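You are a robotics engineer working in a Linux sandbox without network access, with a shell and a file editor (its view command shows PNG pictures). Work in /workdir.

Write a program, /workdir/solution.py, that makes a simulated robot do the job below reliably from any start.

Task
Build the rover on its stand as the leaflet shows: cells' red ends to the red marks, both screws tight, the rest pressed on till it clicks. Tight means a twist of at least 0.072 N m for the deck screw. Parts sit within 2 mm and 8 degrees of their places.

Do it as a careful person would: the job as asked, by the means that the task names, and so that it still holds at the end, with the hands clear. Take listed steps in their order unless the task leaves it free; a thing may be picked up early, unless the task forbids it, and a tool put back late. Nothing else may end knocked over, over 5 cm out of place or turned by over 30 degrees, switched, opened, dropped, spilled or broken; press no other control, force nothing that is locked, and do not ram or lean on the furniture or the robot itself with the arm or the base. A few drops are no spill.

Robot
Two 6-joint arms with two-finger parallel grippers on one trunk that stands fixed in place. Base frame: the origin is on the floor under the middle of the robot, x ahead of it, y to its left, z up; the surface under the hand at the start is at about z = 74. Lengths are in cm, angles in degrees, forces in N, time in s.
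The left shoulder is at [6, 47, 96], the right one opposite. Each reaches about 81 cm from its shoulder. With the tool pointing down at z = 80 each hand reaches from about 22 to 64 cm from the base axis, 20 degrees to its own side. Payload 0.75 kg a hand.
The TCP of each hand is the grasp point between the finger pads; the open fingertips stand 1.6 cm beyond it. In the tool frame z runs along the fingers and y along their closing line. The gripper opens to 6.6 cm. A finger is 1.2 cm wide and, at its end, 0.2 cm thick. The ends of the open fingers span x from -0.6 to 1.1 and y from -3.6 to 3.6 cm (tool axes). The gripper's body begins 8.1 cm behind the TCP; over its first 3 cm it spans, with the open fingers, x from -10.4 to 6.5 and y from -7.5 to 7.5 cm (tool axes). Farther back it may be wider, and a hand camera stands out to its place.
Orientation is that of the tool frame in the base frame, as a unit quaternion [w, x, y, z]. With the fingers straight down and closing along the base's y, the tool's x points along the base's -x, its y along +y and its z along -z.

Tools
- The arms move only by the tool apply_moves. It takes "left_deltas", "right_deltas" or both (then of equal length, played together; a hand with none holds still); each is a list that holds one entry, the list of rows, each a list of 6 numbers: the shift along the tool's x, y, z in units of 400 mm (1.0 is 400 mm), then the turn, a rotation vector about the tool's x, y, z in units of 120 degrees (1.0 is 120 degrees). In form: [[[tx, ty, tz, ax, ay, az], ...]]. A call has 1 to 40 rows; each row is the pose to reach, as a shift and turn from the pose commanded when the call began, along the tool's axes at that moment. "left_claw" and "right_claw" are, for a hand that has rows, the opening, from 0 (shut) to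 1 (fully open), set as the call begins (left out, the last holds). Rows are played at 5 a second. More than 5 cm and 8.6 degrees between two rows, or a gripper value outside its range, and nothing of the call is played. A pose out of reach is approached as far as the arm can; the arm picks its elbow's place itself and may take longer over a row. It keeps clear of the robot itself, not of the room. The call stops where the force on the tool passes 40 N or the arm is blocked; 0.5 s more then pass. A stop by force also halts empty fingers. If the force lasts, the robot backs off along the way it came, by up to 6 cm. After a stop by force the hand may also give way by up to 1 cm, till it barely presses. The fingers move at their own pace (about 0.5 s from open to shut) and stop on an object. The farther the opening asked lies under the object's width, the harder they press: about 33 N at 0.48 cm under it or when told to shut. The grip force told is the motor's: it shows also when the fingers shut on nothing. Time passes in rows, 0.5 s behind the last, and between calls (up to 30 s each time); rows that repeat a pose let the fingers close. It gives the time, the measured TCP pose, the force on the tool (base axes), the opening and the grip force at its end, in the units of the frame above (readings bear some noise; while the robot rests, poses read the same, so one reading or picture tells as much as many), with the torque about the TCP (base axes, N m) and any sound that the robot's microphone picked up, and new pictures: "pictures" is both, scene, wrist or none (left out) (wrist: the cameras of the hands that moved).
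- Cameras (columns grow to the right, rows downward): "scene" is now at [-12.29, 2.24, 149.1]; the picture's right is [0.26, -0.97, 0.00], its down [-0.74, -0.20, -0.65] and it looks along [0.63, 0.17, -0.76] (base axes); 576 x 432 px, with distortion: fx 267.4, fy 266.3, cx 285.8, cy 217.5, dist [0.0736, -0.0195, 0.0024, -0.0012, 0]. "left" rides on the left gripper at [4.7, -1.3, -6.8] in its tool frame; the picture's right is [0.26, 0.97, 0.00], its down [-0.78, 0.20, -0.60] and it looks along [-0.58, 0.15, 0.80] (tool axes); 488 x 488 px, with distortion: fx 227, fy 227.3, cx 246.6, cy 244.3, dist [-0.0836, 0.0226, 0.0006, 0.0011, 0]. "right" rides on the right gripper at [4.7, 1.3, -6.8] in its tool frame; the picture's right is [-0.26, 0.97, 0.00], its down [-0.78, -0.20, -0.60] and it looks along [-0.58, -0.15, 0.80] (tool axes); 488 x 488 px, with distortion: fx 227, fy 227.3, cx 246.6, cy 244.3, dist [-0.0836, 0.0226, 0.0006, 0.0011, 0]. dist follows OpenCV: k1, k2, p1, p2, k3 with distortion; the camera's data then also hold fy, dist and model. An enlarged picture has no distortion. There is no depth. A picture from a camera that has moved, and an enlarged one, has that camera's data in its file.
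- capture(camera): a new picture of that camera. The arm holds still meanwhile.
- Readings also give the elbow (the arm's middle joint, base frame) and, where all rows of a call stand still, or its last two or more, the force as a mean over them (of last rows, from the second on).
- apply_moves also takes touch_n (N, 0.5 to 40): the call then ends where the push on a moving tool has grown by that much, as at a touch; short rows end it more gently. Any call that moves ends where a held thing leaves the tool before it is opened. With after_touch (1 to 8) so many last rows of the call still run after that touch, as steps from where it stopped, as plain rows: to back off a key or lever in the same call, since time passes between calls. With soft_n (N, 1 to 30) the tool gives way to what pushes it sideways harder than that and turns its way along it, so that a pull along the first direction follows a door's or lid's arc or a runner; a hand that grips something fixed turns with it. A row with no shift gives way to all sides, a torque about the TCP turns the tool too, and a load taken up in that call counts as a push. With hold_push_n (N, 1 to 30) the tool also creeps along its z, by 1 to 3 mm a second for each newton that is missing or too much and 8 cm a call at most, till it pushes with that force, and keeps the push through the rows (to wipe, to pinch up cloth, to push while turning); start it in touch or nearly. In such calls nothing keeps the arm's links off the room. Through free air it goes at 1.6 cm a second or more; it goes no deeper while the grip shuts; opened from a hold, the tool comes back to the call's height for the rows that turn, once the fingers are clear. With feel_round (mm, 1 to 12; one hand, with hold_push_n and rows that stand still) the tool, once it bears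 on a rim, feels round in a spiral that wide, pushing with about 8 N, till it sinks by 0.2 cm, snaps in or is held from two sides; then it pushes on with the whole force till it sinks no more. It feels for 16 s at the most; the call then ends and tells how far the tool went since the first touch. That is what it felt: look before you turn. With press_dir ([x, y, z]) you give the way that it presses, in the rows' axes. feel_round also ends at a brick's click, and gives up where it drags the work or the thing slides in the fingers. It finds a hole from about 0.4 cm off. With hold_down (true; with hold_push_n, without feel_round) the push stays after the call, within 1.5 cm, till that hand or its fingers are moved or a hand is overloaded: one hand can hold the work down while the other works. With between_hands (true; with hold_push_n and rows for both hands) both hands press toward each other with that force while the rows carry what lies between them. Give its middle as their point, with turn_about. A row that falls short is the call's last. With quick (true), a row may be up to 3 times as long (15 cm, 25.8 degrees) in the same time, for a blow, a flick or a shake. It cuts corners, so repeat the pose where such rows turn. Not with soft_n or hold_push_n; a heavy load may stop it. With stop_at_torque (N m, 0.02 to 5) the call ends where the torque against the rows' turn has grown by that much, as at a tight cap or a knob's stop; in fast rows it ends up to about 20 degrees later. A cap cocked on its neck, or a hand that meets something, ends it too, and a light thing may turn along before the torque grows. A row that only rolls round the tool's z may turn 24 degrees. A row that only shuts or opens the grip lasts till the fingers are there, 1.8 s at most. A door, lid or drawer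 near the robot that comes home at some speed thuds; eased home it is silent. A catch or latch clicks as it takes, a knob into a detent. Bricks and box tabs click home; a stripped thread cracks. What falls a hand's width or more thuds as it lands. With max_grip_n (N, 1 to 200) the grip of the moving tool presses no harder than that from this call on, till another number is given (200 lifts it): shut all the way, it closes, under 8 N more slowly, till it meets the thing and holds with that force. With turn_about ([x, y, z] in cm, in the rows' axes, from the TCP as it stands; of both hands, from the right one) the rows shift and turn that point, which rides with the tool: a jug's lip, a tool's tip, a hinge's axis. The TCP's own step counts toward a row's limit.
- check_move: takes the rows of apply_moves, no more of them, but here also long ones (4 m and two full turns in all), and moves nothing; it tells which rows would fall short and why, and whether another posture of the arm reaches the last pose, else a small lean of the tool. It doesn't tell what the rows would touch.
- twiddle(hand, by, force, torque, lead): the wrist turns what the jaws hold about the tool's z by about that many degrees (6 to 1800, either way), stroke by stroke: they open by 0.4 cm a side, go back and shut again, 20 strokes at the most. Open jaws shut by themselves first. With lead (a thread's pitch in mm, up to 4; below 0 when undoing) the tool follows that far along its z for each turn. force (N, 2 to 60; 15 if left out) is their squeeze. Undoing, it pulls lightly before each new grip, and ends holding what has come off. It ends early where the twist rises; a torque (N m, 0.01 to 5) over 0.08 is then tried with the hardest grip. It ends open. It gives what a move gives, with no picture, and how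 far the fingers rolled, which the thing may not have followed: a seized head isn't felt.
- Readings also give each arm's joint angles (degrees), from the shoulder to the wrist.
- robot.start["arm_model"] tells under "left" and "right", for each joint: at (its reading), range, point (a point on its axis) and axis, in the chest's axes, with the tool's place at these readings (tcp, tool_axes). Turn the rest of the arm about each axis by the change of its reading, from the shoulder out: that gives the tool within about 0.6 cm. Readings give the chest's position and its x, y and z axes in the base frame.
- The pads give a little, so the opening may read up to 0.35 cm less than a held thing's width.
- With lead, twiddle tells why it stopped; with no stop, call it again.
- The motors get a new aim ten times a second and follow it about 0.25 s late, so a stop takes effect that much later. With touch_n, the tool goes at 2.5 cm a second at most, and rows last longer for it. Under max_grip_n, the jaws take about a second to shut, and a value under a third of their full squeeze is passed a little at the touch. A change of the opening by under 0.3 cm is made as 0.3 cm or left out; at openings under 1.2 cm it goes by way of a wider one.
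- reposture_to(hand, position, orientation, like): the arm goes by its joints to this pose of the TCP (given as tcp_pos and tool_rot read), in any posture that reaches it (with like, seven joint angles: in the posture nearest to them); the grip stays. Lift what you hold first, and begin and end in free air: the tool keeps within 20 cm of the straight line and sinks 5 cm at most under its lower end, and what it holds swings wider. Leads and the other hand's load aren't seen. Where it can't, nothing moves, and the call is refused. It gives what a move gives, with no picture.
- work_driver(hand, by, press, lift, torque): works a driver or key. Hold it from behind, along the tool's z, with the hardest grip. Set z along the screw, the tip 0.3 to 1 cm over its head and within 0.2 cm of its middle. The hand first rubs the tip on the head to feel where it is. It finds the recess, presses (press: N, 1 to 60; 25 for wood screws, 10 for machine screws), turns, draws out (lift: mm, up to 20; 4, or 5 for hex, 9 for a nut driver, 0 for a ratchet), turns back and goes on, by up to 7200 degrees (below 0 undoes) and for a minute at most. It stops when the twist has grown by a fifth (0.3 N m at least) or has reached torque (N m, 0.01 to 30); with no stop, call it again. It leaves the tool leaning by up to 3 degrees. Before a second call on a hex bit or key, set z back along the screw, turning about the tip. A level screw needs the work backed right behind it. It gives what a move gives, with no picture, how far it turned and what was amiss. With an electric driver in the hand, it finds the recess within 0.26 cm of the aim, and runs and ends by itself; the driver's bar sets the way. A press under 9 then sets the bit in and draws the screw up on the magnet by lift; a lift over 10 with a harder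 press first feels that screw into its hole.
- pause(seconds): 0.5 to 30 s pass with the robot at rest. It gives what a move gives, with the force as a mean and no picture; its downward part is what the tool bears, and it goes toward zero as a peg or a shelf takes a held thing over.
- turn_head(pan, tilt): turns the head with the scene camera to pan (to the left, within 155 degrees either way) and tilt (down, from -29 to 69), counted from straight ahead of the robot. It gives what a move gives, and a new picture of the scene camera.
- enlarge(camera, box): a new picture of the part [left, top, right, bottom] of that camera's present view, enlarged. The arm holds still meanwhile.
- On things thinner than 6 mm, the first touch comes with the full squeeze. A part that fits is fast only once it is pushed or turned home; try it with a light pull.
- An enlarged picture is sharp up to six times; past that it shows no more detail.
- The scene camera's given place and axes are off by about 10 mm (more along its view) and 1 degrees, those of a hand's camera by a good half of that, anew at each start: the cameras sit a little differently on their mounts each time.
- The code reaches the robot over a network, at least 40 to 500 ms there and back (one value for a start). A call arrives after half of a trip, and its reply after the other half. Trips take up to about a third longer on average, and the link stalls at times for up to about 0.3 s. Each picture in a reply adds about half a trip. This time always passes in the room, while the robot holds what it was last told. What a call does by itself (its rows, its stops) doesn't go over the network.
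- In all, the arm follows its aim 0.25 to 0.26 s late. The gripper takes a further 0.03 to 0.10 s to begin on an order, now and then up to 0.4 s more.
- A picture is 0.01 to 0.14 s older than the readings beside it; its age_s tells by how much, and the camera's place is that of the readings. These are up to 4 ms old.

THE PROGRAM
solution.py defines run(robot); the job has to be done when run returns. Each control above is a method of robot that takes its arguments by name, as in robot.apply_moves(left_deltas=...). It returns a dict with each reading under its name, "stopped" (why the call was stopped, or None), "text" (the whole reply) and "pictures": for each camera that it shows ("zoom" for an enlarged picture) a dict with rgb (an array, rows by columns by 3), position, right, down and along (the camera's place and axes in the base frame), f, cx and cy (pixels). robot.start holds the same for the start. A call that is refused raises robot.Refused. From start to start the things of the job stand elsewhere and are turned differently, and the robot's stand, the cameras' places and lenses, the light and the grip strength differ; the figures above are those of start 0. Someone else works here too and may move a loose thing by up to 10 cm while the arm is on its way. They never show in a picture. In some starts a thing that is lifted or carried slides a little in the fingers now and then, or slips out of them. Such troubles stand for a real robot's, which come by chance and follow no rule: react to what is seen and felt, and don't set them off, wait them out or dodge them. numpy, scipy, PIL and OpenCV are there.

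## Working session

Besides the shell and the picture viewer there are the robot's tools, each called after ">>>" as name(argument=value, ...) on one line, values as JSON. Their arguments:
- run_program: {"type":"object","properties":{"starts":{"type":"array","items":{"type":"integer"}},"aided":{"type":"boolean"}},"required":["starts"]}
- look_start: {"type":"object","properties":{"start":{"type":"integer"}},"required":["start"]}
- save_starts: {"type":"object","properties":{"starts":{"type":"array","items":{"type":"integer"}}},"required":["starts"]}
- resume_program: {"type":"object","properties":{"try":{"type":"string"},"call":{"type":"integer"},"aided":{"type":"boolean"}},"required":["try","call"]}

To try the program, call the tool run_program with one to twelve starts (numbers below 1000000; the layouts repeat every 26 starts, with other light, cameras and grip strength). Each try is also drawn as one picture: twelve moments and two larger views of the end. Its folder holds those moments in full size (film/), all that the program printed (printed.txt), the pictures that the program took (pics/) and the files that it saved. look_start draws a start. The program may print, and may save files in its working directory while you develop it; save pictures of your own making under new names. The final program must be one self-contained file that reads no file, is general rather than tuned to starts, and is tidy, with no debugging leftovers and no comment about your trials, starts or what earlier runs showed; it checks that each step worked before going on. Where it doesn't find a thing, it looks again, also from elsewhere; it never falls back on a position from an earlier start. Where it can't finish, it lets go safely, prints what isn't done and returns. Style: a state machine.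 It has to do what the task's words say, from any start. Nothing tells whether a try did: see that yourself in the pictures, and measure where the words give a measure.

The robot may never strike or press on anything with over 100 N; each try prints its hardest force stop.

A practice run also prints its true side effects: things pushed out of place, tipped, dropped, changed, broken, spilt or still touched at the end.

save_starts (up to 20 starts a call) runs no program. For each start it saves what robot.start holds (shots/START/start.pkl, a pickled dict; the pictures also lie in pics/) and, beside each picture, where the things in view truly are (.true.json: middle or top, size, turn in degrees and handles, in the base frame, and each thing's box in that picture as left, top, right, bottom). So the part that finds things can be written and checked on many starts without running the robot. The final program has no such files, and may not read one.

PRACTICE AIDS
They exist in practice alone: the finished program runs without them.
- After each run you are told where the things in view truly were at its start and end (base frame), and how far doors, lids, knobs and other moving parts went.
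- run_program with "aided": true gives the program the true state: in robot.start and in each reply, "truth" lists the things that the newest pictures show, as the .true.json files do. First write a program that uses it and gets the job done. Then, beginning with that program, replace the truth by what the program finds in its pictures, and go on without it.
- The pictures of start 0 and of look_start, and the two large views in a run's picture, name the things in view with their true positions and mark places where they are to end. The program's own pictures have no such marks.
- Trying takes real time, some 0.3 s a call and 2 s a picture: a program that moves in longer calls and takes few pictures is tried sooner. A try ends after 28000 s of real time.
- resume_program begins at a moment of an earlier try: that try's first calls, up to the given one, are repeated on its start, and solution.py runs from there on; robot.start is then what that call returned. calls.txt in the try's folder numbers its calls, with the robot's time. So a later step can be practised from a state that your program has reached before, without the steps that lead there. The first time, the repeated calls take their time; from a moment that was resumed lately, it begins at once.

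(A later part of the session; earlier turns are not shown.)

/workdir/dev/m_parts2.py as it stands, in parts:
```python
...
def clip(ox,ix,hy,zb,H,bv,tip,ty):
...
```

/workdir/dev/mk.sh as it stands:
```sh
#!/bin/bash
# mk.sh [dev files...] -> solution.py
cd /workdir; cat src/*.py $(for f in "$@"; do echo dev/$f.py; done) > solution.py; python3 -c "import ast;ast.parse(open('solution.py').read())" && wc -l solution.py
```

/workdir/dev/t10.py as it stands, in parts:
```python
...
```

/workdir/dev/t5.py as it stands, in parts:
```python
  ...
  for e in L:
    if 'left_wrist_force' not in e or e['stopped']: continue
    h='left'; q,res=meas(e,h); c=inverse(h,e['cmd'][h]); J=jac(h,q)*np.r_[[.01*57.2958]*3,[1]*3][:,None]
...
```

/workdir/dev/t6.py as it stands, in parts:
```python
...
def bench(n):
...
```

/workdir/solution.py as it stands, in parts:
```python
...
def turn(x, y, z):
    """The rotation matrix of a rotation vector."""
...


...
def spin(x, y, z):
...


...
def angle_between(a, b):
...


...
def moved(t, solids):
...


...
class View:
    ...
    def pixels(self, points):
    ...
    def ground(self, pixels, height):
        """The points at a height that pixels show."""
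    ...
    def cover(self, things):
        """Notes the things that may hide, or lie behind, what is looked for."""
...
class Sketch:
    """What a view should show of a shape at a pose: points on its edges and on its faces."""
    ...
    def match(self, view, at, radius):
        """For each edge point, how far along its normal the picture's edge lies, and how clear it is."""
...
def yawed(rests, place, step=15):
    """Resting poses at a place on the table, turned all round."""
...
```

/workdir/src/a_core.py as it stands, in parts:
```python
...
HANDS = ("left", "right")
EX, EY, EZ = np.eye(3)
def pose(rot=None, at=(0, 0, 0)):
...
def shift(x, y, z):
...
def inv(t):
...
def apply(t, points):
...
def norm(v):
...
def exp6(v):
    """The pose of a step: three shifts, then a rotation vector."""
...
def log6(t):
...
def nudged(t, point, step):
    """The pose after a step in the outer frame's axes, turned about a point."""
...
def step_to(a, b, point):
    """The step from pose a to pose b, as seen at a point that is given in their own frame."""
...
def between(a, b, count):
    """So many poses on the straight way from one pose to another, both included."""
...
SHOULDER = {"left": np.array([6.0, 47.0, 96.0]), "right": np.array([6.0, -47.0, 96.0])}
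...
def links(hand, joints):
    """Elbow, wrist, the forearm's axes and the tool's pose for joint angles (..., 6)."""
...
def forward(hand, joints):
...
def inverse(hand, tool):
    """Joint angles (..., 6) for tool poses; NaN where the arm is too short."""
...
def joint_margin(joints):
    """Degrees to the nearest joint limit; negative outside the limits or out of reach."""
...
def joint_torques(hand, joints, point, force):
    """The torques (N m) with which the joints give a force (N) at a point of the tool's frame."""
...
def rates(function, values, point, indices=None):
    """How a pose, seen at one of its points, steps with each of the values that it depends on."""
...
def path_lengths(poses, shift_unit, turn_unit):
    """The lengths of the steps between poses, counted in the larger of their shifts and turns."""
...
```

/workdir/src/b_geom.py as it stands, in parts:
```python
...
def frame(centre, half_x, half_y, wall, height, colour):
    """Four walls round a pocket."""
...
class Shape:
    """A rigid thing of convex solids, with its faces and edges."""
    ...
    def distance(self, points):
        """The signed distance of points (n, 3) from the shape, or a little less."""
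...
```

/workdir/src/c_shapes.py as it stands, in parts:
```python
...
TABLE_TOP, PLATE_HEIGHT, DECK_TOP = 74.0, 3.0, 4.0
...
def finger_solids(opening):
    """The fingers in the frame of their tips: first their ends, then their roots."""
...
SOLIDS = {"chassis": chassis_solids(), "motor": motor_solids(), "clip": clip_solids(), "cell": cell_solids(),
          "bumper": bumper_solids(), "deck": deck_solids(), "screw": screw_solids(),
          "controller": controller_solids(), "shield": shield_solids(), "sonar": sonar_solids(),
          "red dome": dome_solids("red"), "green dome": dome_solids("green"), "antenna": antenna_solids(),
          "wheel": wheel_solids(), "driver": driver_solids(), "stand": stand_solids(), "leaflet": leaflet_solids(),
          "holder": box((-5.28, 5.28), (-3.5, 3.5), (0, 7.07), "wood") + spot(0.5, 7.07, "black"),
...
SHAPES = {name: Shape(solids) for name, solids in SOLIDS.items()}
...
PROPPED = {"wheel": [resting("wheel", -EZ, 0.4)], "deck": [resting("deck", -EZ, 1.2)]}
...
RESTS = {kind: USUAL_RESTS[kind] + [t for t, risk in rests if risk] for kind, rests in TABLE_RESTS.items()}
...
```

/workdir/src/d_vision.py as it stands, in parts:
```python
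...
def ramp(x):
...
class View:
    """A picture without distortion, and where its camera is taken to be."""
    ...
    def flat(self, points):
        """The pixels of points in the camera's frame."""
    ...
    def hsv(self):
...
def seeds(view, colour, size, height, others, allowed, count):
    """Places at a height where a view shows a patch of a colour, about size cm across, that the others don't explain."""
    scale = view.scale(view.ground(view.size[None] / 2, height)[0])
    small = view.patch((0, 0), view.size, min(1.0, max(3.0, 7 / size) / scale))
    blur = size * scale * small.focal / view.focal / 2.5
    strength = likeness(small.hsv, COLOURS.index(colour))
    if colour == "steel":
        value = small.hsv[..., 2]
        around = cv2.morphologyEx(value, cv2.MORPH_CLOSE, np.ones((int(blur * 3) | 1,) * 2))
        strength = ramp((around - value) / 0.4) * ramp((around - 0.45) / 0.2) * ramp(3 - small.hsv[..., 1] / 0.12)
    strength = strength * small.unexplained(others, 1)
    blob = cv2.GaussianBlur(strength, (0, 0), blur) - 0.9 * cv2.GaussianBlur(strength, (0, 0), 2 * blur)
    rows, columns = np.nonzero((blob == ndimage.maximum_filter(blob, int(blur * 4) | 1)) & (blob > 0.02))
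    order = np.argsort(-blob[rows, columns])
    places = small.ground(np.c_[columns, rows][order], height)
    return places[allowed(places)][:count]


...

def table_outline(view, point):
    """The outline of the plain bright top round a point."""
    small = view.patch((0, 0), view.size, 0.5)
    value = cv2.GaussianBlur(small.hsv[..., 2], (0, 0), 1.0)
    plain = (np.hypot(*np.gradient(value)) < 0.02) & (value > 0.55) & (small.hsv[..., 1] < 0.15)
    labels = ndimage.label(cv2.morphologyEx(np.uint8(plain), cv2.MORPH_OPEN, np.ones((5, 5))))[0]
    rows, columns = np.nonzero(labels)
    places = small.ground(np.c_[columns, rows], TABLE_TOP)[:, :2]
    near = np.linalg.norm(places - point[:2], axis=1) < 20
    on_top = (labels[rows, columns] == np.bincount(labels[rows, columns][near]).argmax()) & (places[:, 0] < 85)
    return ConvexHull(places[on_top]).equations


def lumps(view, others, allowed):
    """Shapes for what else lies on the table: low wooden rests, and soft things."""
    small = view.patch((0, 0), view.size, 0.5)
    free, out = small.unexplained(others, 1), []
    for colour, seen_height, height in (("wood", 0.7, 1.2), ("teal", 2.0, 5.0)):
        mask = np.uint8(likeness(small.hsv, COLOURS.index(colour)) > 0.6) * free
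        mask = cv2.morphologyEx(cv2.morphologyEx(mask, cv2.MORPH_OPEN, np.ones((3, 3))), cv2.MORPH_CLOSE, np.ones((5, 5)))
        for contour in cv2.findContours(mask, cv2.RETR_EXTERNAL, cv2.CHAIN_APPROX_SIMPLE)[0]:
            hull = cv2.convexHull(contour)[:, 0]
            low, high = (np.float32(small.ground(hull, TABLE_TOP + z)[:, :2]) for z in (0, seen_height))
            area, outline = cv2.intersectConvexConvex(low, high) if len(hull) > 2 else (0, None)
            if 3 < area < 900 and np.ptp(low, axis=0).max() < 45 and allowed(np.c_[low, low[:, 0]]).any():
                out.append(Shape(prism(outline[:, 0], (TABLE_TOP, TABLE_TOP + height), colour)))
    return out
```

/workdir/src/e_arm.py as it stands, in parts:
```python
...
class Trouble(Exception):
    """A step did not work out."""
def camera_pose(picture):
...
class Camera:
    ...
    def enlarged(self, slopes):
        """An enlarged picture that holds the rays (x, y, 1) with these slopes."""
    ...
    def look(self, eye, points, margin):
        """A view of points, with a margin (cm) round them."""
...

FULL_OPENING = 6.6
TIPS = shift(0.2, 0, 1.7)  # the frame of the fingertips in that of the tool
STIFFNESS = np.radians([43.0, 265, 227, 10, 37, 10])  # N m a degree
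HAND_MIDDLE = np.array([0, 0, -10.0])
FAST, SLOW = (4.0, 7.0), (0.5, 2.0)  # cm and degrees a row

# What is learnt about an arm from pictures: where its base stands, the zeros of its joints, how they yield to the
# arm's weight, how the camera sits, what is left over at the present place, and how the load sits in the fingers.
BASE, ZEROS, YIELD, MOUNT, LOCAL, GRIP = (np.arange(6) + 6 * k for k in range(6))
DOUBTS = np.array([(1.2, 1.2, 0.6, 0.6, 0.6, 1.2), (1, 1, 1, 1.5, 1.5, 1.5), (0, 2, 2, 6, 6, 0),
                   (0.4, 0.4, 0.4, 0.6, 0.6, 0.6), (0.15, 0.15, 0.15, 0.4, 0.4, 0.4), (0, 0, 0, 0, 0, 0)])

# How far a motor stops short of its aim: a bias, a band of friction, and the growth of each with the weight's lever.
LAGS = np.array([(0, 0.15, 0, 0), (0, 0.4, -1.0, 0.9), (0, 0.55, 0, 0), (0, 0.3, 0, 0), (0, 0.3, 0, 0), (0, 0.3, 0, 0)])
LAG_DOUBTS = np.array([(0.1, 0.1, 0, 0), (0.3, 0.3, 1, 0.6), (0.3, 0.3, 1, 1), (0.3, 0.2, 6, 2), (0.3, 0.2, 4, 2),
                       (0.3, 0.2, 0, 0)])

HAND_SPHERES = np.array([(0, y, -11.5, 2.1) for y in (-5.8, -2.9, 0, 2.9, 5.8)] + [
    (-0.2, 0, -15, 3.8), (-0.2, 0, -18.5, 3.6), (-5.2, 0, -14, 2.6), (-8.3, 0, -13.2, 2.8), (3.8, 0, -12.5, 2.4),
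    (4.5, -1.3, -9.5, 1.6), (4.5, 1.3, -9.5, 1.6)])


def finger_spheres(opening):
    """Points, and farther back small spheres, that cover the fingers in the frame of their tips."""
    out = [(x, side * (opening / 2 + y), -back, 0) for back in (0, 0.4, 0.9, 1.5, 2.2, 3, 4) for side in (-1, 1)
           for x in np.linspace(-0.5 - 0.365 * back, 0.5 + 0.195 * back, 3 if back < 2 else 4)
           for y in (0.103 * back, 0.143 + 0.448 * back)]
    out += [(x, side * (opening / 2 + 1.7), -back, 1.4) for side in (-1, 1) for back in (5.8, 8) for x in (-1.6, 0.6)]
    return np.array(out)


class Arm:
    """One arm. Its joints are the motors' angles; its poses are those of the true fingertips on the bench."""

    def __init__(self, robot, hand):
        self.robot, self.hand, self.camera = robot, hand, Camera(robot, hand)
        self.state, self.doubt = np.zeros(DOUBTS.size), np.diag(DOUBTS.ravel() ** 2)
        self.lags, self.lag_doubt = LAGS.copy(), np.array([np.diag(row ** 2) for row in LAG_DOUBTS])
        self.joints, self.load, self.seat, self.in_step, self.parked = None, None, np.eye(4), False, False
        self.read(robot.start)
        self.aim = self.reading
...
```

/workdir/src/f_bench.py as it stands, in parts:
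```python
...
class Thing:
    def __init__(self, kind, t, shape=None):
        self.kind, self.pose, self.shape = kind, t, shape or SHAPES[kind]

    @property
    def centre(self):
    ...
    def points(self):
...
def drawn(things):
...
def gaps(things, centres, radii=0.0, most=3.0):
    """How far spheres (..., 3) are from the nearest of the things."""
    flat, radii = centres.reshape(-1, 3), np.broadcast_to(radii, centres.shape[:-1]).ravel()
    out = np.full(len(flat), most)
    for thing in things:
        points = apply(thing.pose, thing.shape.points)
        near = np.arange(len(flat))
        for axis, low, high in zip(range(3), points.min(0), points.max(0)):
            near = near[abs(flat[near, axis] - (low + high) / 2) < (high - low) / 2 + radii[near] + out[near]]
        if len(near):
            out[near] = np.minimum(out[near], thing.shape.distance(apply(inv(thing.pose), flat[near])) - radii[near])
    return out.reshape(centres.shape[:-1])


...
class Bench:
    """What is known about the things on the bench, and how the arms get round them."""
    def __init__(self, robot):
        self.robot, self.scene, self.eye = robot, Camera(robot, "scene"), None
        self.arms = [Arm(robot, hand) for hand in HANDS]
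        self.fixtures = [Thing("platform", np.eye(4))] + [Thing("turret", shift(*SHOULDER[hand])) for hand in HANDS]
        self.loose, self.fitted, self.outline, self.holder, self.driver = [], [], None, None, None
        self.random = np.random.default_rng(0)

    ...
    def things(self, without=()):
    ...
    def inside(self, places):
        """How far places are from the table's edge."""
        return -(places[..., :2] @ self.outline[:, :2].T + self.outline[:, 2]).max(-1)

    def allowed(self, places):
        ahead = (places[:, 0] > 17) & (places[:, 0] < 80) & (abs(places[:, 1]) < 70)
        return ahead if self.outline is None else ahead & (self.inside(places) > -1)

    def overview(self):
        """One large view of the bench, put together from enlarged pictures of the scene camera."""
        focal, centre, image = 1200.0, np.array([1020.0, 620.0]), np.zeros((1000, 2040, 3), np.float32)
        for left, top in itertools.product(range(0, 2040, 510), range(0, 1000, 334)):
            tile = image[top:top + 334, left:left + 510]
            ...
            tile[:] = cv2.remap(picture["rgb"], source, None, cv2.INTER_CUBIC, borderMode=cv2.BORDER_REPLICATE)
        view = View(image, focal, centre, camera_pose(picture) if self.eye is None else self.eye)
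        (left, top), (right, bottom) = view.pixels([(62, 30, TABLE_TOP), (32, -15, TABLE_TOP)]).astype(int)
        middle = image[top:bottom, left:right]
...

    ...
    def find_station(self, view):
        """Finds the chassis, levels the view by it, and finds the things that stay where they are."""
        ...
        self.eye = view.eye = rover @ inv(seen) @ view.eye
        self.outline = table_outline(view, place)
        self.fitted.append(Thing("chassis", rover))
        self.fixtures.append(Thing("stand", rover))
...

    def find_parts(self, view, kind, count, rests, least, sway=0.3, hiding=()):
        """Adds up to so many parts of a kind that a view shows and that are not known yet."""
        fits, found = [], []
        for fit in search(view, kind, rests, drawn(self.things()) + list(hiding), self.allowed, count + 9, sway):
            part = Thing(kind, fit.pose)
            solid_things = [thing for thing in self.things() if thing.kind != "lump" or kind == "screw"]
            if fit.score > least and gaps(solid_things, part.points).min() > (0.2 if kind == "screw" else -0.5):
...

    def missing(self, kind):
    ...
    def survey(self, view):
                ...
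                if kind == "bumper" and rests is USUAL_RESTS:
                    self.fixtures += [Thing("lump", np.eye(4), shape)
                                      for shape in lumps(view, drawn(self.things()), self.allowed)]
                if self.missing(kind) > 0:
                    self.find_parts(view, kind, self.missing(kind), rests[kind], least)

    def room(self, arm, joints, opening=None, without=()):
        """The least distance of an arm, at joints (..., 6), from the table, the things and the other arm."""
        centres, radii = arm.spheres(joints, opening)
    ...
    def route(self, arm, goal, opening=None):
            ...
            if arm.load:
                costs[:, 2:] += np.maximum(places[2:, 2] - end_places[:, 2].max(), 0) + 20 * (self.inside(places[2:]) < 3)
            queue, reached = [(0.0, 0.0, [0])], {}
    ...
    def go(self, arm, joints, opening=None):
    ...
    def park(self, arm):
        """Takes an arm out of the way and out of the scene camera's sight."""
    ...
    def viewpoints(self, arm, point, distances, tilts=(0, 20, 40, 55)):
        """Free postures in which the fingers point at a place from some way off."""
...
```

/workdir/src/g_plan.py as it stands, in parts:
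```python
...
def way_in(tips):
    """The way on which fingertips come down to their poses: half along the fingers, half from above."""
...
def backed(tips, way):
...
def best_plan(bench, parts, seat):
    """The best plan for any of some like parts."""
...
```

View /workdir/start0/pics/000_scene.png

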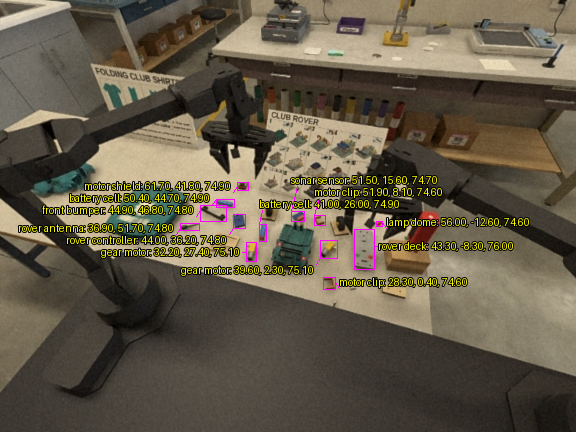

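```bash
cd /workdir && python3 - <<'E'
import re
s=open('src/e_arm.py').read()
head=s[:s.index('FULL_OPENING = 6.6')]
body='''FULL_OPENING = 6.6
TIPS = shift(0.3, 0, 1.7)  # the frame of the fingertips in that of the tool
STIFFNESS = np.radians([43.0, 265, 227, 10, 37, 10])  # N m a degree
HAND_MIDDLE = np.array([0, 0, -10.0])
FAST, SLOW = (4.0, 7.0), (0.5, 2.0)  # cm and degrees a row

# What is learnt about an arm from pictures: where its base stands, the zeros of its joints, how the camera sits,
# what is left over at the present place, and how the load sits in the fingers.
BASE, ZEROS, MOUNT, LOCAL, GRIP = (np.arange(6) + 6 * k for k in range(5))
DOUBTS = np.array([(1.3, 1.3, 0.3, 0.3, 0.3, 0.8), (0.7, 0.4, 0.4, 3.5, 1.5, 2.2), (0.35, 0.35, 0.6, 0.5, 0.6, 0.6),
                   (0.025, 0.025, 0.025, 0.08, 0.08, 0.08), (0, 0, 0, 0, 0, 0)])

# How far the motors stop short of their aims: by a bias and a band of friction, both growing with the hand's lever.
BIAS, BIAS_RATE = np.array([(0, 0.13, -0.31, 0, 0, 0), (0, 3.17, 0, 4.6, 2.5, 0)])
BAND, BAND_RATE = np.array([(0.14, 0.33, 0.33, 0.14, 0.15, 0.16), (0, 1.58, 0, 0, 0, 0)])
SCATTER = np.array([0.15, 0.25, 0.3, 0.45, 0.4, 0.45])

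# Spheres that cover the hand, in the frame of the fingertips. Those of the fingers, mostly mere points, move with them.
HAND_SPHERES = np.array([(0, y, -11.5, 2.1) for y in (-5.8, -2.9, 0, 2.9, 5.8)] + [
    (-0.2, 0, -15, 3.8), (-0.2, 0, -18.5, 3.6), (-5.2, 0, -14, 2.6), (-8.3, 0, -13.2, 2.8), (3.8, 0, -12.5, 2.4),
    (4.5, -1.3, -9.5, 1.6), (4.5, 1.3, -9.5, 1.6)])
FINGER_SPHERES = np.array([(x, y, -back, 0) for back in (0, 0.4, 0.9, 1.5, 2.2, 3, 4)
                           for x in np.linspace(-0.5 - 0.365 * back, 0.5 + 0.195 * back, 3 if back < 2 else 4)
                           for y in (0.103 * back, 0.143 + 0.448 * back)]
                          + [(x, 1.7, -back, 1.4) for back in (5.8, 8) for x in (-1.6, 0.6)])


def hand_spheres(tips, opening):
    """Centres (..., n, 3) and radii of the spheres of a hand at poses (..., 4, 4) of its fingertips."""
    local = np.vstack([HAND_SPHERES, FINGER_SPHERES, FINGER_SPHERES * [1, -1, 1, 1]])
    sides = np.repeat([0, 0.5, -0.5], [len(HAND_SPHERES), len(FINGER_SPHERES), len(FINGER_SPHERES)])
    centres = local[:, :3] + (np.asarray(opening)[..., None] * sides)[..., None] * EY
    return centres @ np.swapaxes(tips[..., :3, :3], -1, -2) + tips[..., None, :3, 3], local[:, 3]


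class Arm:
    """One arm. Its joints are the motors' angles; its poses are those of the true fingertips on the bench."""

    def __init__(self, robot, hand):
        self.robot, self.hand, self.camera = robot, hand, Camera(robot, hand)
        self.state, self.doubt = np.zeros(DOUBTS.size), np.diag(DOUBTS.ravel() ** 2)
        self.bias, self.band, self.weight = BIAS.copy(), BAND.copy(), 0.0
        self.joints, self.load, self.seat, self.in_step, self.parked = None, None, np.eye(4), False, False
        self.read(robot.start)
        self.aim = self.reading
        self.mount = inv(self.reading @ TIPS) @ camera_pose(robot.start["pictures"][hand])

    def read(self, reply):
        w, x, y, z = reply[self.hand + "_tool_rot"]
        self.reading = pose(Rotation.from_quat([x, y, z, w]).as_matrix(), reply[self.hand + "_tcp_pos"])
        self.opening = reply[self.hand + "_gripper_width"]
        rough = np.delete(reply[self.hand + "_joint angles"], 2).astype(float)
        weights = 1 / np.repeat([0.012, 0.06], 3)
        slopes = rates(functools.partial(forward, self.hand), rough, np.zeros(3)) * weights[:, None]
        left_over = step_to(forward(self.hand, rough), self.reading, np.zeros(3)) * weights
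        joints = rough + np.linalg.solve(slopes.T @ slopes + np.eye(6) / 0.03 ** 2, slopes.T @ left_over)
        if self.joints is not None:
            self.forget(np.exp(-norm(joints - self.joints) / 60))
        self.joints = joints

    def forget(self, kept):
        """What was left over at one place holds less at another."""
        fade = np.ones(len(self.state))
        fade[LOCAL] = kept
        self.state = self.state * fade
        self.doubt = self.doubt * np.outer(fade, fade) + np.diag(DOUBTS.ravel() ** 2 * (1 - fade ** 2))

    def shaken(self, point):
        """The work, to which the arm's base is reckoned, may have slid a little about a point."""
        arm = SHOULDER[self.hand] - point
        ways = np.array([(0.1, 0, 0, 0, 0, 0), (0, 0.1, 0, 0, 0, 0), np.r_[np.radians(np.cross(EZ, arm)), EZ] * 0.6])
        self.doubt[np.ix_(BASE, BASE)] += ways.T @ ways

    def carry(self, load, seat=np.eye(4), doubts=np.zeros(6)):
        """Notes what the fingers hold, where, and how well that is known."""
        self.load, self.seat = load, seat
        self.state[GRIP] = self.doubt[GRIP] = self.doubt[:, GRIP] = 0
        self.doubt[GRIP, GRIP] = np.square(doubts)

    def base(self, state):
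        return nudged(np.eye(4), SHOULDER[self.hand], state[BASE])

    def tips(self, joints=None, state=None):
        joints, state = self.joints if joints is None else joints, self.state if state is None else state
        return self.base(state) @ forward(self.hand, joints + state[ZEROS]) @ TIPS @ exp6(state[LOCAL])

    def solve(self, tips):
        """The joints for poses of the fingertips; NaN out of reach."""
        return inverse(self.hand, inv(self.base(self.state)) @ tips @ inv(TIPS @ exp6(self.state[LOCAL]))) - self.state[ZEROS]

    def lens(self, state):
        return self.mount @ exp6(state[MOUNT])

    def eye(self, state=None):
        state = self.state if state is None else state
        return self.tips(None, state) @ self.lens(state)

    def held(self, state=None):
        """The pose of the load in the frame of the fingertips."""
        return nudged(self.seat, np.zeros(3), (self.state if state is None else state)[GRIP])

    def spread(self, predict, point):
        slopes = rates(predict, self.state, point)
        return slopes @ self.doubt @ slopes.T

    def learn(self, predict, seen, information, point, floor=(0.01, 0.1)):
        """Takes in that a pose, which depends on the state, was seen."""
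        slopes = rates(predict, self.state, point)
        noise = np.linalg.inv(information + 1e-4 * np.eye(6)) + np.diag(np.repeat(floor, 3) ** 2)
        gain = np.linalg.solve(slopes @ self.doubt @ slopes.T + noise, slopes @ self.doubt).T
        self.state = self.state + gain @ step_to(predict(self.state), seen, point)
        self.doubt = self.doubt - gain @ slopes @ self.doubt

    def fingers(self):
        """The fingers as (shape, pose) pairs."""
        return [(Shape(solids), self.tips()) for solids in finger_solids(self.opening)]

    def spheres(self, joints, opening=None):
        """Centres (..., n, 3) and radii of spheres that cover the arm and its load."""
        tips, (elbow, wrist) = self.tips(joints), links(self.hand, joints)[:2]
        centres, radii = hand_spheres(tips, self.opening if opening is None else opening)
        limbs = [wrist + (elbow - wrist) * share for share in np.linspace(0, 1, 7)]
        limbs += [elbow + (SHOULDER[self.hand] - elbow) * share for share in (0.17, 0.34, 0.5)]
        load = apply(self.held(), self.load.shape.hull) if self.load else np.zeros((0, 3))
        load = load @ np.swapaxes(tips[..., :3, :3], -1, -2) + tips[..., None, :3, 3]
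        return (np.concatenate([centres, np.stack(limbs, -2), load], -2),
                np.r_[radii, np.full(len(limbs), 4.0), np.zeros(load.shape[-2])])

    def yielding(self, joints, force, point=np.zeros(3)):
        """How far the aims have to lie beyond the joints to give a force at a point of the fingertips' frame."""
        return joint_torques(self.hand, joints, apply(TIPS, point), force) / STIFFNESS

    def aims(self, joints, ways):
        """The aims that bring the motors to these joints as they turn these ways."""
        lever = joint_torques(self.hand, joints, HAND_MIDDLE, EZ)
        return (joints + self.bias + BIAS_RATE * lever + (self.band + BAND_RATE * abs(lever)) * ways
                + self.yielding(joints, self.weight * EZ))

    def note_lags(self, aim, ways, travel):
        """Learns from where the motors came to rest after a move through free air."""
        miss = aim - self.aims(self.joints, ways)
        if abs(miss).max() > 4:
            self.in_step = False
            raise Trouble(f"the {self.hand} arm did not get where it was sent")
        usual = np.clip(miss, -SCATTER, SCATTER)
        self.bias += (0.8 * (miss - usual) + (0.15 if travel > 5 else 0.3) * usual) * abs(ways)
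        self.band = np.clip(self.band + 0.05 * usual * ways, 0.6 * BAND, 1.5 * BAND)

    def play(self, aims, opening=None, **options):
        """Sends tool poses as rows. Gives the text of the replies."""
        steps = np.concatenate([self.aim[None], aims])
        parts = np.ceil(path_lengths(steps, 4.9, 8.4) + 1e-6).astype(int)
        aims = np.concatenate([between(a, b, n + 1)[1:] for a, b, n in zip(steps, steps[1:], parts)])
        if opening is not None:
            options[self.hand + "_claw"] = float(np.clip(opening / FULL_OPENING, 0, 1))
        text = ""
        for some in np.array_split(aims, -(-len(aims) // 40)):
            rows = [(log6(inv(self.aim) @ t) / np.repeat([40, 120], 3)).tolist() for t in some]
            reply = self.robot.apply_moves(**{self.hand + "_deltas": [rows]}, **options)
            self.read(reply)
            self.aim, text = some[-1], text + reply["text"]
            if reply["stopped"]:
                self.aim, self.in_step = self.reading, False
                raise Trouble(f"the {self.hand} arm was stopped: {reply['stopped']}")
        return text

    def paced(self, path, pace):
        """Joints for the rows along a path, with a gentle start and end."""
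        lengths = np.maximum(path_lengths(forward(self.hand, path), *pace), abs(np.diff(path, axis=0)).max(1) / 10)
        along = np.r_[0, np.cumsum(lengths + 1e-9)]
        marks = along[-1] - np.array([0.5, 0.15, 0])
        if marks[0] > 0.6:
            marks = np.r_[np.linspace(0.4, marks[0], int(np.ceil(marks[0] - 0.4)) + 1)[:-1], marks]
        return np.transpose([np.interp(marks[marks > 0], along, column) for column in path.T])

    def follow(self, paths, pace=FAST, opening=None, free=True):
        """Moves along paths of joints, making up for the motors' friction."""
        before = self.joints
        rows = np.vstack([self.paced(path, pace) for path in paths])
        ways = np.tanh(np.diff(np.vstack([before, rows]), axis=0) / 0.004)
        aims = self.aims(np.vstack([before, rows, rows[[-1, -1]]]), np.vstack([0.7 * ways[0], ways, ways[[-1, -1]]]))
        text = self.play(forward(self.hand, aims), opening)
        if free:
            steady = ways[-1] * (ways[-3:] * ways[-1] > 0.8).all(0)
            self.note_lags(aims[-1], steady, norm(self.joints - before))
        return text

    def line(self, goal, start=None):
        """The joints on the straight way of the fingertips to a pose."""
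        start = self.tips() if start is None else start
        path = self.solve(between(start, goal, int(path_lengths(np.array([start, goal]), 0.5, 2)[0]) + 3))
        if joint_margin(path).min() < -2:
            raise Trouble(f"the {self.hand} arm can't reach")
        return path

    def slide(self, goal, pace=SLOW, **options):
        return self.follow([self.line(goal)], pace, **options)

    def settle(self, goal, within=(0.06, 0.5)):
        """Brings the fingertips to a pose close by, until the motors read it."""
        for _ in range(4):
            if path_lengths(np.array([self.tips(), goal]), *within)[0] < 1:
                break
            self.slide(goal)

    def set_opening(self, opening, **options):
        return self.play(np.array([self.aim] * 4), opening, **options)

    def renew_aim(self):
        """Gives the arm an aim that is known outright; the hand has to be in free air."""
        self.bias = BIAS.copy()
        aim = forward(self.hand, self.aims(self.joints, np.zeros(6)))
        x, y, z, w = Rotation.from_matrix(aim[:3, :3]).as_quat().tolist()
        self.read(self.robot.reposture_to(hand=self.hand, position=aim[:3, 3].tolist(), orientation=[w, x, y, z],
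                                          like=np.insert(self.joints, 2, 0).tolist()))
        self.aim, self.in_step = aim, True
'''
open('src/e_arm.py','w').write(head+body)

s=open('src/d_vision.py').read()
a=s.index('def table_outline'); b=s.index('def lumps')
s=s[:a]+s[b:]
old=s[s.index('    if colour == "steel":'):s.index('    strength = strength * small.unexplained')]
new='''    if colour in ("steel", "black"):
        value = small.hsv[..., 2]
        around = cv2.morphologyEx(value, cv2.MORPH_CLOSE, np.ones((int(blur * 3) | 1,) * 2))
        if colour == "steel":
            strength = ramp((around - value) / 0.4) * ramp(3 - small.hsv[..., 1] / 0.12)
        strength = strength * ramp((around - 0.4) / 0.4)
'''
s=s.replace(old,new)
open('src/d_vision.py','w').write(s)

s=open('src/f_bench.py').read()
s=s.replace('''    def __init__(self, kind, t, shape=None):
        self.kind, self.pose, self.shape = kind, t, shape or SHAPES[kind]
''','''    def __init__(self, kind, t, shape=None, margin=0.0):
        self.kind, self.pose, self.shape, self.margin = kind, t, shape or SHAPES[kind], margin
''')
s=s.replace('''< (high - low) / 2 + radii[near] + out[near]]
        if len(near):
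            out[near] = np.minimum(out[near], thing.shape.distance(apply(inv(thing.pose), flat[near])) - radii[near])''','''- thing.margin < (high - low) / 2 + radii[near] + out[near]]
        if len(near):
            distances = thing.shape.distance(apply(inv(thing.pose), flat[near]))
            out[near] = np.minimum(out[near], distances - radii[near] - thing.margin)''')
s=s.replace('''[Thing("platform", np.eye(4))] + [Thing("turret", shift(*SHOULDER[hand])) for hand in HANDS]''','''[Thing("platform", np.eye(4), margin=2.2)]
        self.fixtures += [Thing("turret", shift(*SHOULDER[hand]), margin=2.2) for hand in HANDS]''')
s=s.replace('''        """How far places are from the table's edge."""''','''        """How far places lie within the part of the table on which the job is laid out."""''')
s=s.replace('''    def allowed(self, places):
        ahead = (places[:, 0] > 17) & (places[:, 0] < 80) & (abs(places[:, 1]) < 70)
        return ahead if self.outline is None else ahead & (self.inside(places) > -1)
''','''    @staticmethod
    def allowed(places):
        return (places[:, 0] > 17) & (places[:, 0] < 80) & (abs(places[:, 1]) < 70)
''')
s=s.replace("        self.outline = table_outline(view, place)\n","")
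s=s.replace("count + 9, sway","count + 14, sway")
s=s.replace('''[Thing("lump", np.eye(4), shape)
''','''[Thing("lump", np.eye(4), shape, -0.2)
''')
s=s.replace('''                    self.find_parts(view, kind, self.missing(kind), rests[kind], least)
''','''                    self.find_parts(view, kind, self.missing(kind), rests[kind], least)
        if self.outline is None:
            self.outline = ConvexHull(np.vstack([thing.points[:, :2] for thing in self.things()[3:]])).equations
''')
s=s.replace("20 * (self.inside(places[2:]) < 3)","20 * (self.inside(places[2:]) < 0)")
old=s[s.index('        for left, top in itertools.product(range(0, 2040'):s.index('        view = View(image, focal')]
new='''
        def spread_out(picture, slopes):
            source = np.float32(slopes * picture["f"] + [picture["cx"] - 0.5, picture["cy"] - 0.5])
            return cv2.remap(picture["rgb"], source, None, cv2.INTER_CUBIC, borderMode=cv2.BORDER_REPLICATE)

        whole = self.scene.enlarged((np.array([(0, 0), (2040, 1000)]) - centre) / focal)
        for left, top in itertools.product(range(0, 2040, 510), range(0, 1000, 334)):
            tile = image[top:top + 334, left:left + 510]
            slopes = (np.dstack(np.meshgrid(*map(np.arange, tile.shape[1::-1]))) + [left, top] - centre) / focal
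            picture = self.scene.enlarged(np.array([slopes[y, x] - 0.02 * np.array([2 * x + 1, 2 * y + 1])
                                                    for x in (0, -1) for y in (0, -1)]))
            tile[:] = spread_out(picture, slopes)
            tile *= np.median((spread_out(whole, slopes[::4, ::4]).sum(2) + 1.0) / (tile[::4, ::4].sum(2) + 1))
'''
s=s.replace(old,new)
open('src/f_bench.py','w').write(s)
E
timeout 550 python3 dev/t10.py 1 2
```

```text
1 [47.05 -6.35] moto r0.0(10>10); moto r3.9(30>30); clip r1.9(49>40); clip l2.8(40>50); cell r5.7(7>0); cell l11.3(8>8) r6.3(12>10) 9s; bump l10.2(30>30) r5.1(10>10) 2s; deck r0.1(7>0); scre r2.6(10>70); scre r3.5(30>50); cont l8.0(2>0) r0.1(10>10); shie l5.3(40>40); sona l14.1(2>6) r8.3(44>40) r1.2(0>0) 2s; ante l4.2(22>70); red  FAIL pick [inf inf] seat [0.08 0.  ] at [61.02 -4.75 74.48]; gree r8.8(8>7) l2.6(12>80) 4s; whee r0.1(20>20); whee l0.5(40>42)
2 [46.95  4.08] moto r2.2(30>30); moto l0.1(9>10); clip r3.0(48>40); clip FAIL pick [4.59 3.94] seat [0.01 2.31] at [60.05  0.85 74.61]; cell l5.7(13>10) 3s; cell l7.2(7>0); bump l4.8(10>10); deck r0.8(40>40); scre r2.3(10>70); scre r3.1(9>70); cont FAIL pick [inf inf] seat [0.01 0.42] at [60.62 27.76 74.04]; shie l0.0(10>10); sona l19.1(20>26) l8.3(44>40) l1.2(0>0) 3s; ante l4.5(12>80); red  r3.4(20>70); gree r16.6(47>2) l2.9(12>80) 4s; whee r0.4(22>25); whee l0.1(10>10)
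```

```bash
cd /workdir && python3 - <<'E'
s=open('src/c_shapes.py').read()
s=s.replace('''KIT = {''','''KIT = {''')
s+='''

def laid(kind, t):
    """The pose nearest to a given one in which a part rests on the table."""
    middle = SHAPES[kind].centre
    x, y, z = apply(t, middle)
    rest = min(RESTS[kind], key=lambda r: angle_between(r[2, :3], t[2, :3]) + abs(apply(r, middle)[2] + TABLE_TOP - z))
    m = t[:3, :3] @ rest[:3, :3].T
    return shift(x, y, TABLE_TOP) @ spin(0, 0, np.degrees(np.arctan2(m[1, 0] - m[0, 1], m[0, 0] + m[1, 1]))) @ rest
'''
open('src/c_shapes.py','w').write(s)

s=open('src/f_bench.py').read()
s=s.replace('''        self.kind, self.pose, self.shape, self.margin = kind, t, shape or SHAPES[kind], margin
''','''        self.kind, self.pose, self.shape, self.margin = kind, t, shape or SHAPES[kind], margin
        self.inspected = False
''')
s=s.replace('''            part = Thing(kind, fit.pose)
''','''            part = Thing(kind, laid(kind, fit.pose))
            seen = view.pixels(apply(fit.pose, part.shape.centre[None]))
            part.pose[:3, 3] += view.ground(seen, part.centre[2])[0] - part.centre
''')
s+='''
    def clear_for(self, arm):
        """Parks the other arm."""
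        self.park(self.arms[arm is self.arms[0]])

    def go_and_face(self, arm, point, distances, like=None):
        """Brings a hand's camera to bear on a point, in a posture like a given one."""
        joints = self.viewpoints(arm, point, distances)
        if not len(joints):
            raise Trouble(f"the {arm.hand} arm can't get a view")
        like = arm.joints if like is None else like
        self.go(arm, joints[(np.linalg.norm(joints - like, axis=1) + 100 * arm.tips(joints)[:, 2, 2]).argmin()])

    def see_fingers(self, arm):
        """Learns how a hand's camera sits from where it shows the fingertips."""
        (shape, tips), eye = arm.fingers()[0], arm.eye()

        def predict(state):
            return eye @ inv(arm.lens(state))

        view = arm.camera.look(eye, apply(tips, shape.points), 0.8)
        fit = locate(view, shape, [tips], 1.0, arm.spread(predict, shape.centre) + np.diag([0.01] * 3 + [0.1] * 3),
                     arm.fingers()[1:])
        if fit and fit.score > 0.6:
            arm.learn(predict, fit.pose, fit.information, shape.centre, (0.03, 0.5))

    def see(self, arm, shape, predict, points, hiding, least, view=None):
        """Finds a shape whose pose depends on what is known of an arm, and learns from it. Gives the fit, or None."""
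        expected = predict(arm.state)
        spread = 2 * arm.spread(predict, shape.centre) + np.diag([0.03] * 3 + [0.3] * 3)
        reach = min(2 * np.sqrt(np.trace(spread[:3, :3])), 5)
        view = view or arm.camera.look(arm.eye(), points, min(reach, 3))
        for count in (0, 14):
            steps = [np.zeros(6), *self.random.multivariate_normal(np.zeros(6), spread, count)]
            fit = locate(view, shape, [nudged(expected, apply(expected, shape.centre), step) for step in steps],
                         reach, spread, hiding, 5)
            if fit and fit.score > least:
                arm.learn(predict, fit.pose, fit.information, shape.centre)
                return fit
        return None

    def see_rover(self, arm, points=None, view=None):
        """Learns where an arm is from a view of the rover, or of some points on it."""
        eye, rover = arm.eye(), self.rover
        hiding = arm.fingers() + ([(arm.load.shape, arm.tips() @ arm.held())] if arm.load else [])
        return self.see(arm, self.built, lambda state: eye @ inv(arm.eye(state)) @ rover,
                        apply(rover, self.built.hull) if points is None else points, hiding, 0.62, view)

    def see_load(self, arm, view=None):
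        """Learns how the load sits in the fingers."""
        eye, shape = arm.eye(), arm.load.shape
        return self.see(arm, shape, lambda state: eye @ inv(arm.lens(state)) @ arm.held(state),
                        apply(arm.tips() @ arm.held(), shape.hull), arm.fingers() + drawn(self.things()), 0.5, view)

    def see_part(self, arm, part, reach):
        """Finds a loose part anew within a reach of where it was; a wide reach allows for any turn. True if it is there."""
        eye, shape, kind = arm.eye(), part.shape, part.kind
        view = arm.camera.look(eye, part.points, reach + 0.4)
        guesses = [part.pose]
        if reach > 1:
            guesses += yawed(RESTS[kind], part.centre, 10 if shape.radius > 4 else 15)
        slope = 6 if kind in PROPPED else 1.5
        fit = locate(view, shape, guesses, reach, (reach, reach, 0.3, slope, slope, 10),
                     arm.fingers() + drawn(self.things([part])), 6)
        if not fit or fit.score < 0.6 or fit.share < 0.25:
            return False
        seen, rest = inv(eye) @ fit.pose, laid(kind, fit.pose)
        if kind in PROPPED:
            part.pose = fit.pose
        else:
            doubt = np.linalg.inv(fit.information + 1e-4 * np.eye(6)) + np.diag(np.square([30, 30, 0.08, 1.5, 1.5, 90]))
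            arm.learn(lambda state: eye @ inv(arm.eye(state)) @ rest, fit.pose, np.linalg.inv(doubt), shape.centre)
            part.pose = laid(kind, arm.eye() @ seen)
            ray = apply(arm.eye() @ seen, shape.centre) - arm.eye()[:3, 3]
            part.pose[:3, 3] += arm.eye()[:3, 3] + ray * (part.centre[2] - arm.eye()[2, 3]) / ray[2] - part.centre
        part.inspected = True
        return True

    def add_to_rover(self, part):
        self.fitted.append(part)
        self.built = Shape([piece for thing in self.fitted for piece in moved(inv(self.rover) @ thing.pose, SOLIDS[thing.kind])])
'''
s=s.replace('''        self.fitted.append(Thing("chassis", rover))''','''        self.add_to_rover(Thing("chassis", rover))''')
s=s.replace("self.loose, self.fitted, self.outline, self.holder, self.driver = [], [], None, None, None","self.loose, self.fitted, self.built, self.outline, self.holder, self.driver = [], [], None, None, None, None")
open('src/f_bench.py','w').write(s)
E
cat > src/h_job.py <<'E'


# ---------------------------------------------------------------- the job

GRIP_DOUBTS = np.array([0.2, 0.05, 0.2, 2, 5, 2])
MEDIUM = (1.2, 4.0)


class Job:
    """A state machine: each state is a method that does one step, checks it, and gives the next state."""

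    def __init__(self, robot):
        self.robot, self.bench, self.todo = robot, Bench(robot), list(SEATS)
        self.plan, self.failures = None, 0

    def run(self):
        state = self.survey
        while state:
            try:
                state = state()
            except (Trouble, self.robot.Refused) as trouble:
                print(f"{state.__name__}: {trouble}")
                self.failures += 1
                state = self.recover if self.failures < 4 else None

    def survey(self):
        bench = self.bench
        for arm in bench.arms:
            bench.park(arm)
        self.robot.turn_head(pan=0, tilt=52)
        view = bench.overview()
        bench.find_station(view)
        bench.survey(view)
        return self.calibrate

    def calibrate(self):
        """Each arm learns its errors from views of its fingers and of the chassis, then checks the parts on its side."""
        bench = self.bench
        for arm in bench.arms:
            bench.clear_for(arm)
            for opening in (FULL_OPENING, 3.5, 2.0):
                arm.set_opening(opening)
                bench.see_fingers(arm)
            arm.set_opening(FULL_OPENING)
            middle = bench.rover[:3, 3]
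            bench.go_and_face(arm, middle, (14, 18))
            postures, visited = bench.viewpoints(arm, middle, (9, 13)), []
            for _ in range(10):
                if bench.see_rover(arm):
                    visited.append(arm.joints)
                if len(visited) == 6:
                    break
                apart = np.linalg.norm(postures[:, None] - np.array(visited + [arm.joints]), axis=2).min(1)
                best = (np.minimum(apart, 80) - 0.2 * np.linalg.norm(postures - arm.joints, axis=1)).argmax()
                bench.go(arm, postures[best])
                postures = np.delete(postures, best, 0)
            if len(visited) < 3:
                raise Trouble(f"the {arm.hand} hand's camera does not show the chassis")
            self.inspect_with(arm)
        return self.choose

    def inspect_with(self, arm):
        """Takes a close look at the parts on an arm's side that were seen only from afar."""
        bench = self.bench
        while True:
            parts = [part for part in bench.loose if not part.inspected
                     and (part.centre[1] > 0) == (arm.hand == "left")]
            if not parts:
                return
            part = min(parts, key=lambda part: norm(part.centre - arm.tips()[:3, 3]))
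            bench.clear_for(arm)
            bench.go_and_face(arm, part.centre, (10, 14, 18))
            for other in parts:
                x, y, z = apply(inv(arm.eye()), other.centre)
                if other is part or (np.hypot(x, y) < 0.7 * z and z < 24):
                    bench.see_part(arm, other, 2.5)
            if not part.inspected:
                bench.loose.remove(part)

    def choose(self):
        if not self.todo:
            return self.finish
        bench, seat = self.bench, self.todo[0]
        parts = [part for part in bench.loose if part.kind == seat.kind]
        if not parts:
            raise Trouble(f"the {seat.kind} is not in sight")
        self.plan = best_plan(bench, parts, seat)
        return self.pick

    def pick(self):
        bench, plan, arm, part = self.bench, self.plan, self.plan.arm, self.plan.part
        bench.clear_for(arm)
        tips = part.pose @ plan.pick
        bench.go(arm, arm.solve(backed(tips, way_in(tips))), plan.opening)
        for share in (0.35, 0):
            before = part.pose
            if not bench.see_part(arm, part, 0.8):
                raise Trouble(f"the {part.kind} is not where it was")
            tips = part.pose @ plan.pick
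            arm.slide(backed(tips, share * way_in(tips)), MEDIUM if share else SLOW)
        arm.settle(tips, (0.1, 1))
        expected = inv(arm.tips()) @ part.pose @ plan.pick @ inv(plan.grasp)
        arm.set_opening(0)
        if not -0.4 < arm.opening - plan.width < 0.15:
            raise Trouble(f"the grip on the {part.kind} is {arm.opening} wide, not {plan.width}")
        offset = (inv(arm.tips()) @ tips)[:3, 3] * [1, 0, 1]
        arm.carry(part, shift(*offset) @ inv(plan.grasp), GRIP_DOUBTS)
        bench.loose.remove(part)
        arm.slide(shift(0, 0, 2.5) @ arm.tips(), (0.8, 3))
        if not bench.see_load(arm):
            raise Trouble(f"the {part.kind} is not in the fingers")
        return self.insert if plan.direct else self.set_down

    def release(self, arm, slack):
        """Opens the fingers a little and draws the hand back."""
        arm.set_opening(arm.opening + slack + 0.1)
        arm.carry(None)
        tips = arm.tips()
        arm.slide(backed(tips, way_in(tips)), MEDIUM)

    def set_down(self):
        bench, plan, arm, part = self.bench, self.plan, self.plan.arm, self.plan.part
        bench.go(arm, arm.solve(shift(0, 0, 2.5) @ plan.goal @ inv(arm.held())))
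        bench.see_load(arm)
        arm.slide(shift(0, 0, -0.05) @ plan.goal @ inv(arm.held()), free=False)
        part.pose = laid(part.kind, arm.tips() @ arm.held())
        bench.loose.append(part)
        self.release(arm, PICK_SLACK)
        bench.see_part(arm, part, 1.5)
        return self.choose

    def insert(self):
        bench, plan, arm, part, seat = self.bench, self.plan, self.plan.arm, self.plan.part, self.todo[0]
        way, goal = bench.rover[:3, :3] @ seat.way, plan.goal
        near = apply(goal, part.shape.hull)

        def tips(short):
            return shift(*-way * short) @ goal @ inv(arm.held())

        bench.go(arm, arm.solve(tips(seat.stroke + 1.5)))
        arm.shaken(bench.rover[:3, 3])
        bench.see_load(arm)
        bench.see_rover(arm)
        arm.slide(tips(seat.stroke + 0.3))
        bench.see_rover(arm, np.vstack([near - 1.5, near + 1.5]))
        arm.settle(tips(seat.stroke + 0.25))
        report(self, 'above', '')
        text = arm.slide(tips(0), (0.3, 2), free=False)
        report(self, 0, text)
        before = 0
        for force in (4, 10, 17, 25, 32):
            text = arm.push(tips(0), way * before, way * force, apply(arm.held(), seat.spots.mean(0)))
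            report(self, force, text)
            before = force
            if "click" in text:
                break
        arm.push(tips(0), way * before, way * 0, apply(arm.held(), seat.spots.mean(0)))
        self.release(arm, RELEASE_SLACK)
        report(self, 'after', '')
        bench.add_to_rover(Thing(part.kind, bench.rover @ seat.pose))
        self.todo.pop(0)
        return self.choose

    def recover(self):
        return None

    def finish(self):
        for arm in self.bench.arms:
            self.bench.park(arm)


def run(robot):
    Job(robot).run()
E
python3 - <<'E'
s=open('/workdir/src/e_arm.py').read()
s=s.replace('''    def set_opening(self''','''    def push(self, goal, first, last, point, rows=4):
        """With the fingertips held up near a pose, changes the force that a point of their frame gives."""
        joints = self.solve(goal)
        yields = self.yielding(joints, np.linspace(first, last, rows + 1)[[*range(1, rows + 1), -1]], point)
        return self.play(forward(self.hand, self.aims(joints, np.tanh(yields / 0.2)) + yields))

    def set_opening(self''')
open('/workdir/src/e_arm.py','w').write(s)
E
cat > dev/hook.py <<'E'
# ---- development only
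import pickle,time,os,traceback,re
np.set_printoptions(suppress=True,precision=2,linewidth=200)
os.makedirs('o',exist_ok=True); NOTE=open('notes.txt','w'); T0=time.time(); NPIC=[0]; NOW=[0.]; CALLS=[0]
def note(*a): print(*a,file=NOTE,flush=True)
def show(v,g=.8): return np.ascontiguousarray((np.clip(v.image/1.15,0,1)**g*255).astype(np.uint8)[...,::-1])
def keep(v): return dict(image=v.image.astype(np.float16),focal=v.focal,centre=v.centre,eye=v.eye.copy())
def name_of(shape): return next((k for k,s in SHAPES.items() if s is shape),'fingers' if len(shape.planes)==2 else 'built')
_locate=locate; QUIET=[True]
def locate(view,shape,guesses,reach,spread,others=(),tries=3):
    t0=time.time(); f=_locate(view,shape,guesses,reach,spread,others,tries)
    if view.size.max()<1000 and not QUIET[0]:
        NPIC[0]+=1; n=NPIC[0]; im=show(view); t=f.pose if f else guesses[0]
        view.cover(others); s=Sketch(view,shape,t,500)
        for u in s.at: cv2.circle(im,tuple(np.round(u*8).astype(int)),5,(255,0,255),-1,cv2.LINE_AA,3)
        txt=f'{n} {name_of(shape)} {f.score if f else -1:.2f}'; cv2.putText(im,txt,(3,20),0,.7,(255,0,0),2); cv2.imwrite(f'o/{n:04d}.jpg',im)
        note('   #'+txt,f'sh{f.share if f else 0:.2f}',step_to(guesses[0],t,shape.centre),f'n{len(guesses)} r{reach:.1f} {time.time()-t0:.1f}s')
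        pickle.dump(dict(jpg=cv2.imencode('.jpg',(np.clip(view.image/1.5,0,1)*255).astype(np.uint8),[1,97])[1],focal=view.focal,centre=view.centre,eye=view.eye,shape=name_of(shape),
            guesses=np.array(guesses),reach=reach,spread=spread,pose=t,others=[(name_of(s),p) for s,p in others],opening=[a.opening for a in JOB[0].bench.arms],done=len(JOB[0].bench.fitted),rover=JOB[0].bench.rover),open(f'o/{n:04d}.pkl','wb'))
    return f
_read=Arm.read; LAST={}
def read(self,reply): NOW[0]=reply['time_s']; LAST.clear(); LAST.update(reply); _read(self,reply)
Arm.read=read
JOB=[None]
def traced(name):
    f=getattr(Job,name)
    @functools.wraps(f)
    def g(self,*a):
        JOB[0]=self; QUIET[0]=name=='survey'; p=self.plan
        note(f'{name} t{NOW[0]:.0f} w{time.time()-T0:.0f}',self.todo[0].kind if self.todo else '',*([p.arm.hand,f'cost {p.cost:.1f} direct {p.direct} tilt {angle_between((p.part.pose@p.pick)[:3,2],-EZ):.0f}>{angle_between((p.goal@p.grasp)[:3,2],-EZ):.0f} w{p.width} at',p.part.centre] if name=='pick' else []))
        try: return f(self,*a)
        except Exception as e:
            note('  !!',repr(e))
            if not isinstance(e,Trouble): traceback.print_exc()
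            raise
    setattr(Job,name,g)
for _n in 'survey calibrate choose pick set_down insert recover finish'.split(): traced(_n)
def report(job,force,text):
    b,p=job.bench,job.plan; a=p.arm; R=b.rover; goal=p.goal; sh=p.part.shape; F=np.array(LAST[a.hand+'_wrist_force']); extra={k:v for k,v in LAST.items() if not re.match('left_|right_|chest|head|text|time_s|stopped|pictures',k)}
    loc=lambda t,g:np.r_[R[:3,:3].T@step_to(g,t,sh.centre)[:3],R[:3,:3].T@step_to(g,t,sh.centre)[3:]]
    near=apply(goal,sh.hull); v=a.camera.look(a.eye(),near,3); t=a.tips()@a.held() if a.load else goal
    f1=locate(v,sh,[t],.8,(.3,.3,.3,4,4,4),a.fingers()+drawn(b.things()))
    f2=locate(v,b.built,[R],.8,(.3,.3,.3,1,1,1),a.fingers()+[(sh,f1.pose if f1 else t)])
    note(f' R {force}: motors',loc(t,goal),'seen',loc(R@inv(f2.pose)@f1.pose,goal) if f1 and f2 else None,'F',F,'op',a.opening,extra)
    if 'click' in text: note('   TEXT',[l for l in text.splitlines() if 'click' in l])
E
dev/mk.sh hook; sed -i 's/^    Job(robot).run()/    j=Job(robot); j.todo=j.todo[:4]; j.run()/' solution.py
```

```text
1907 solution.py
```

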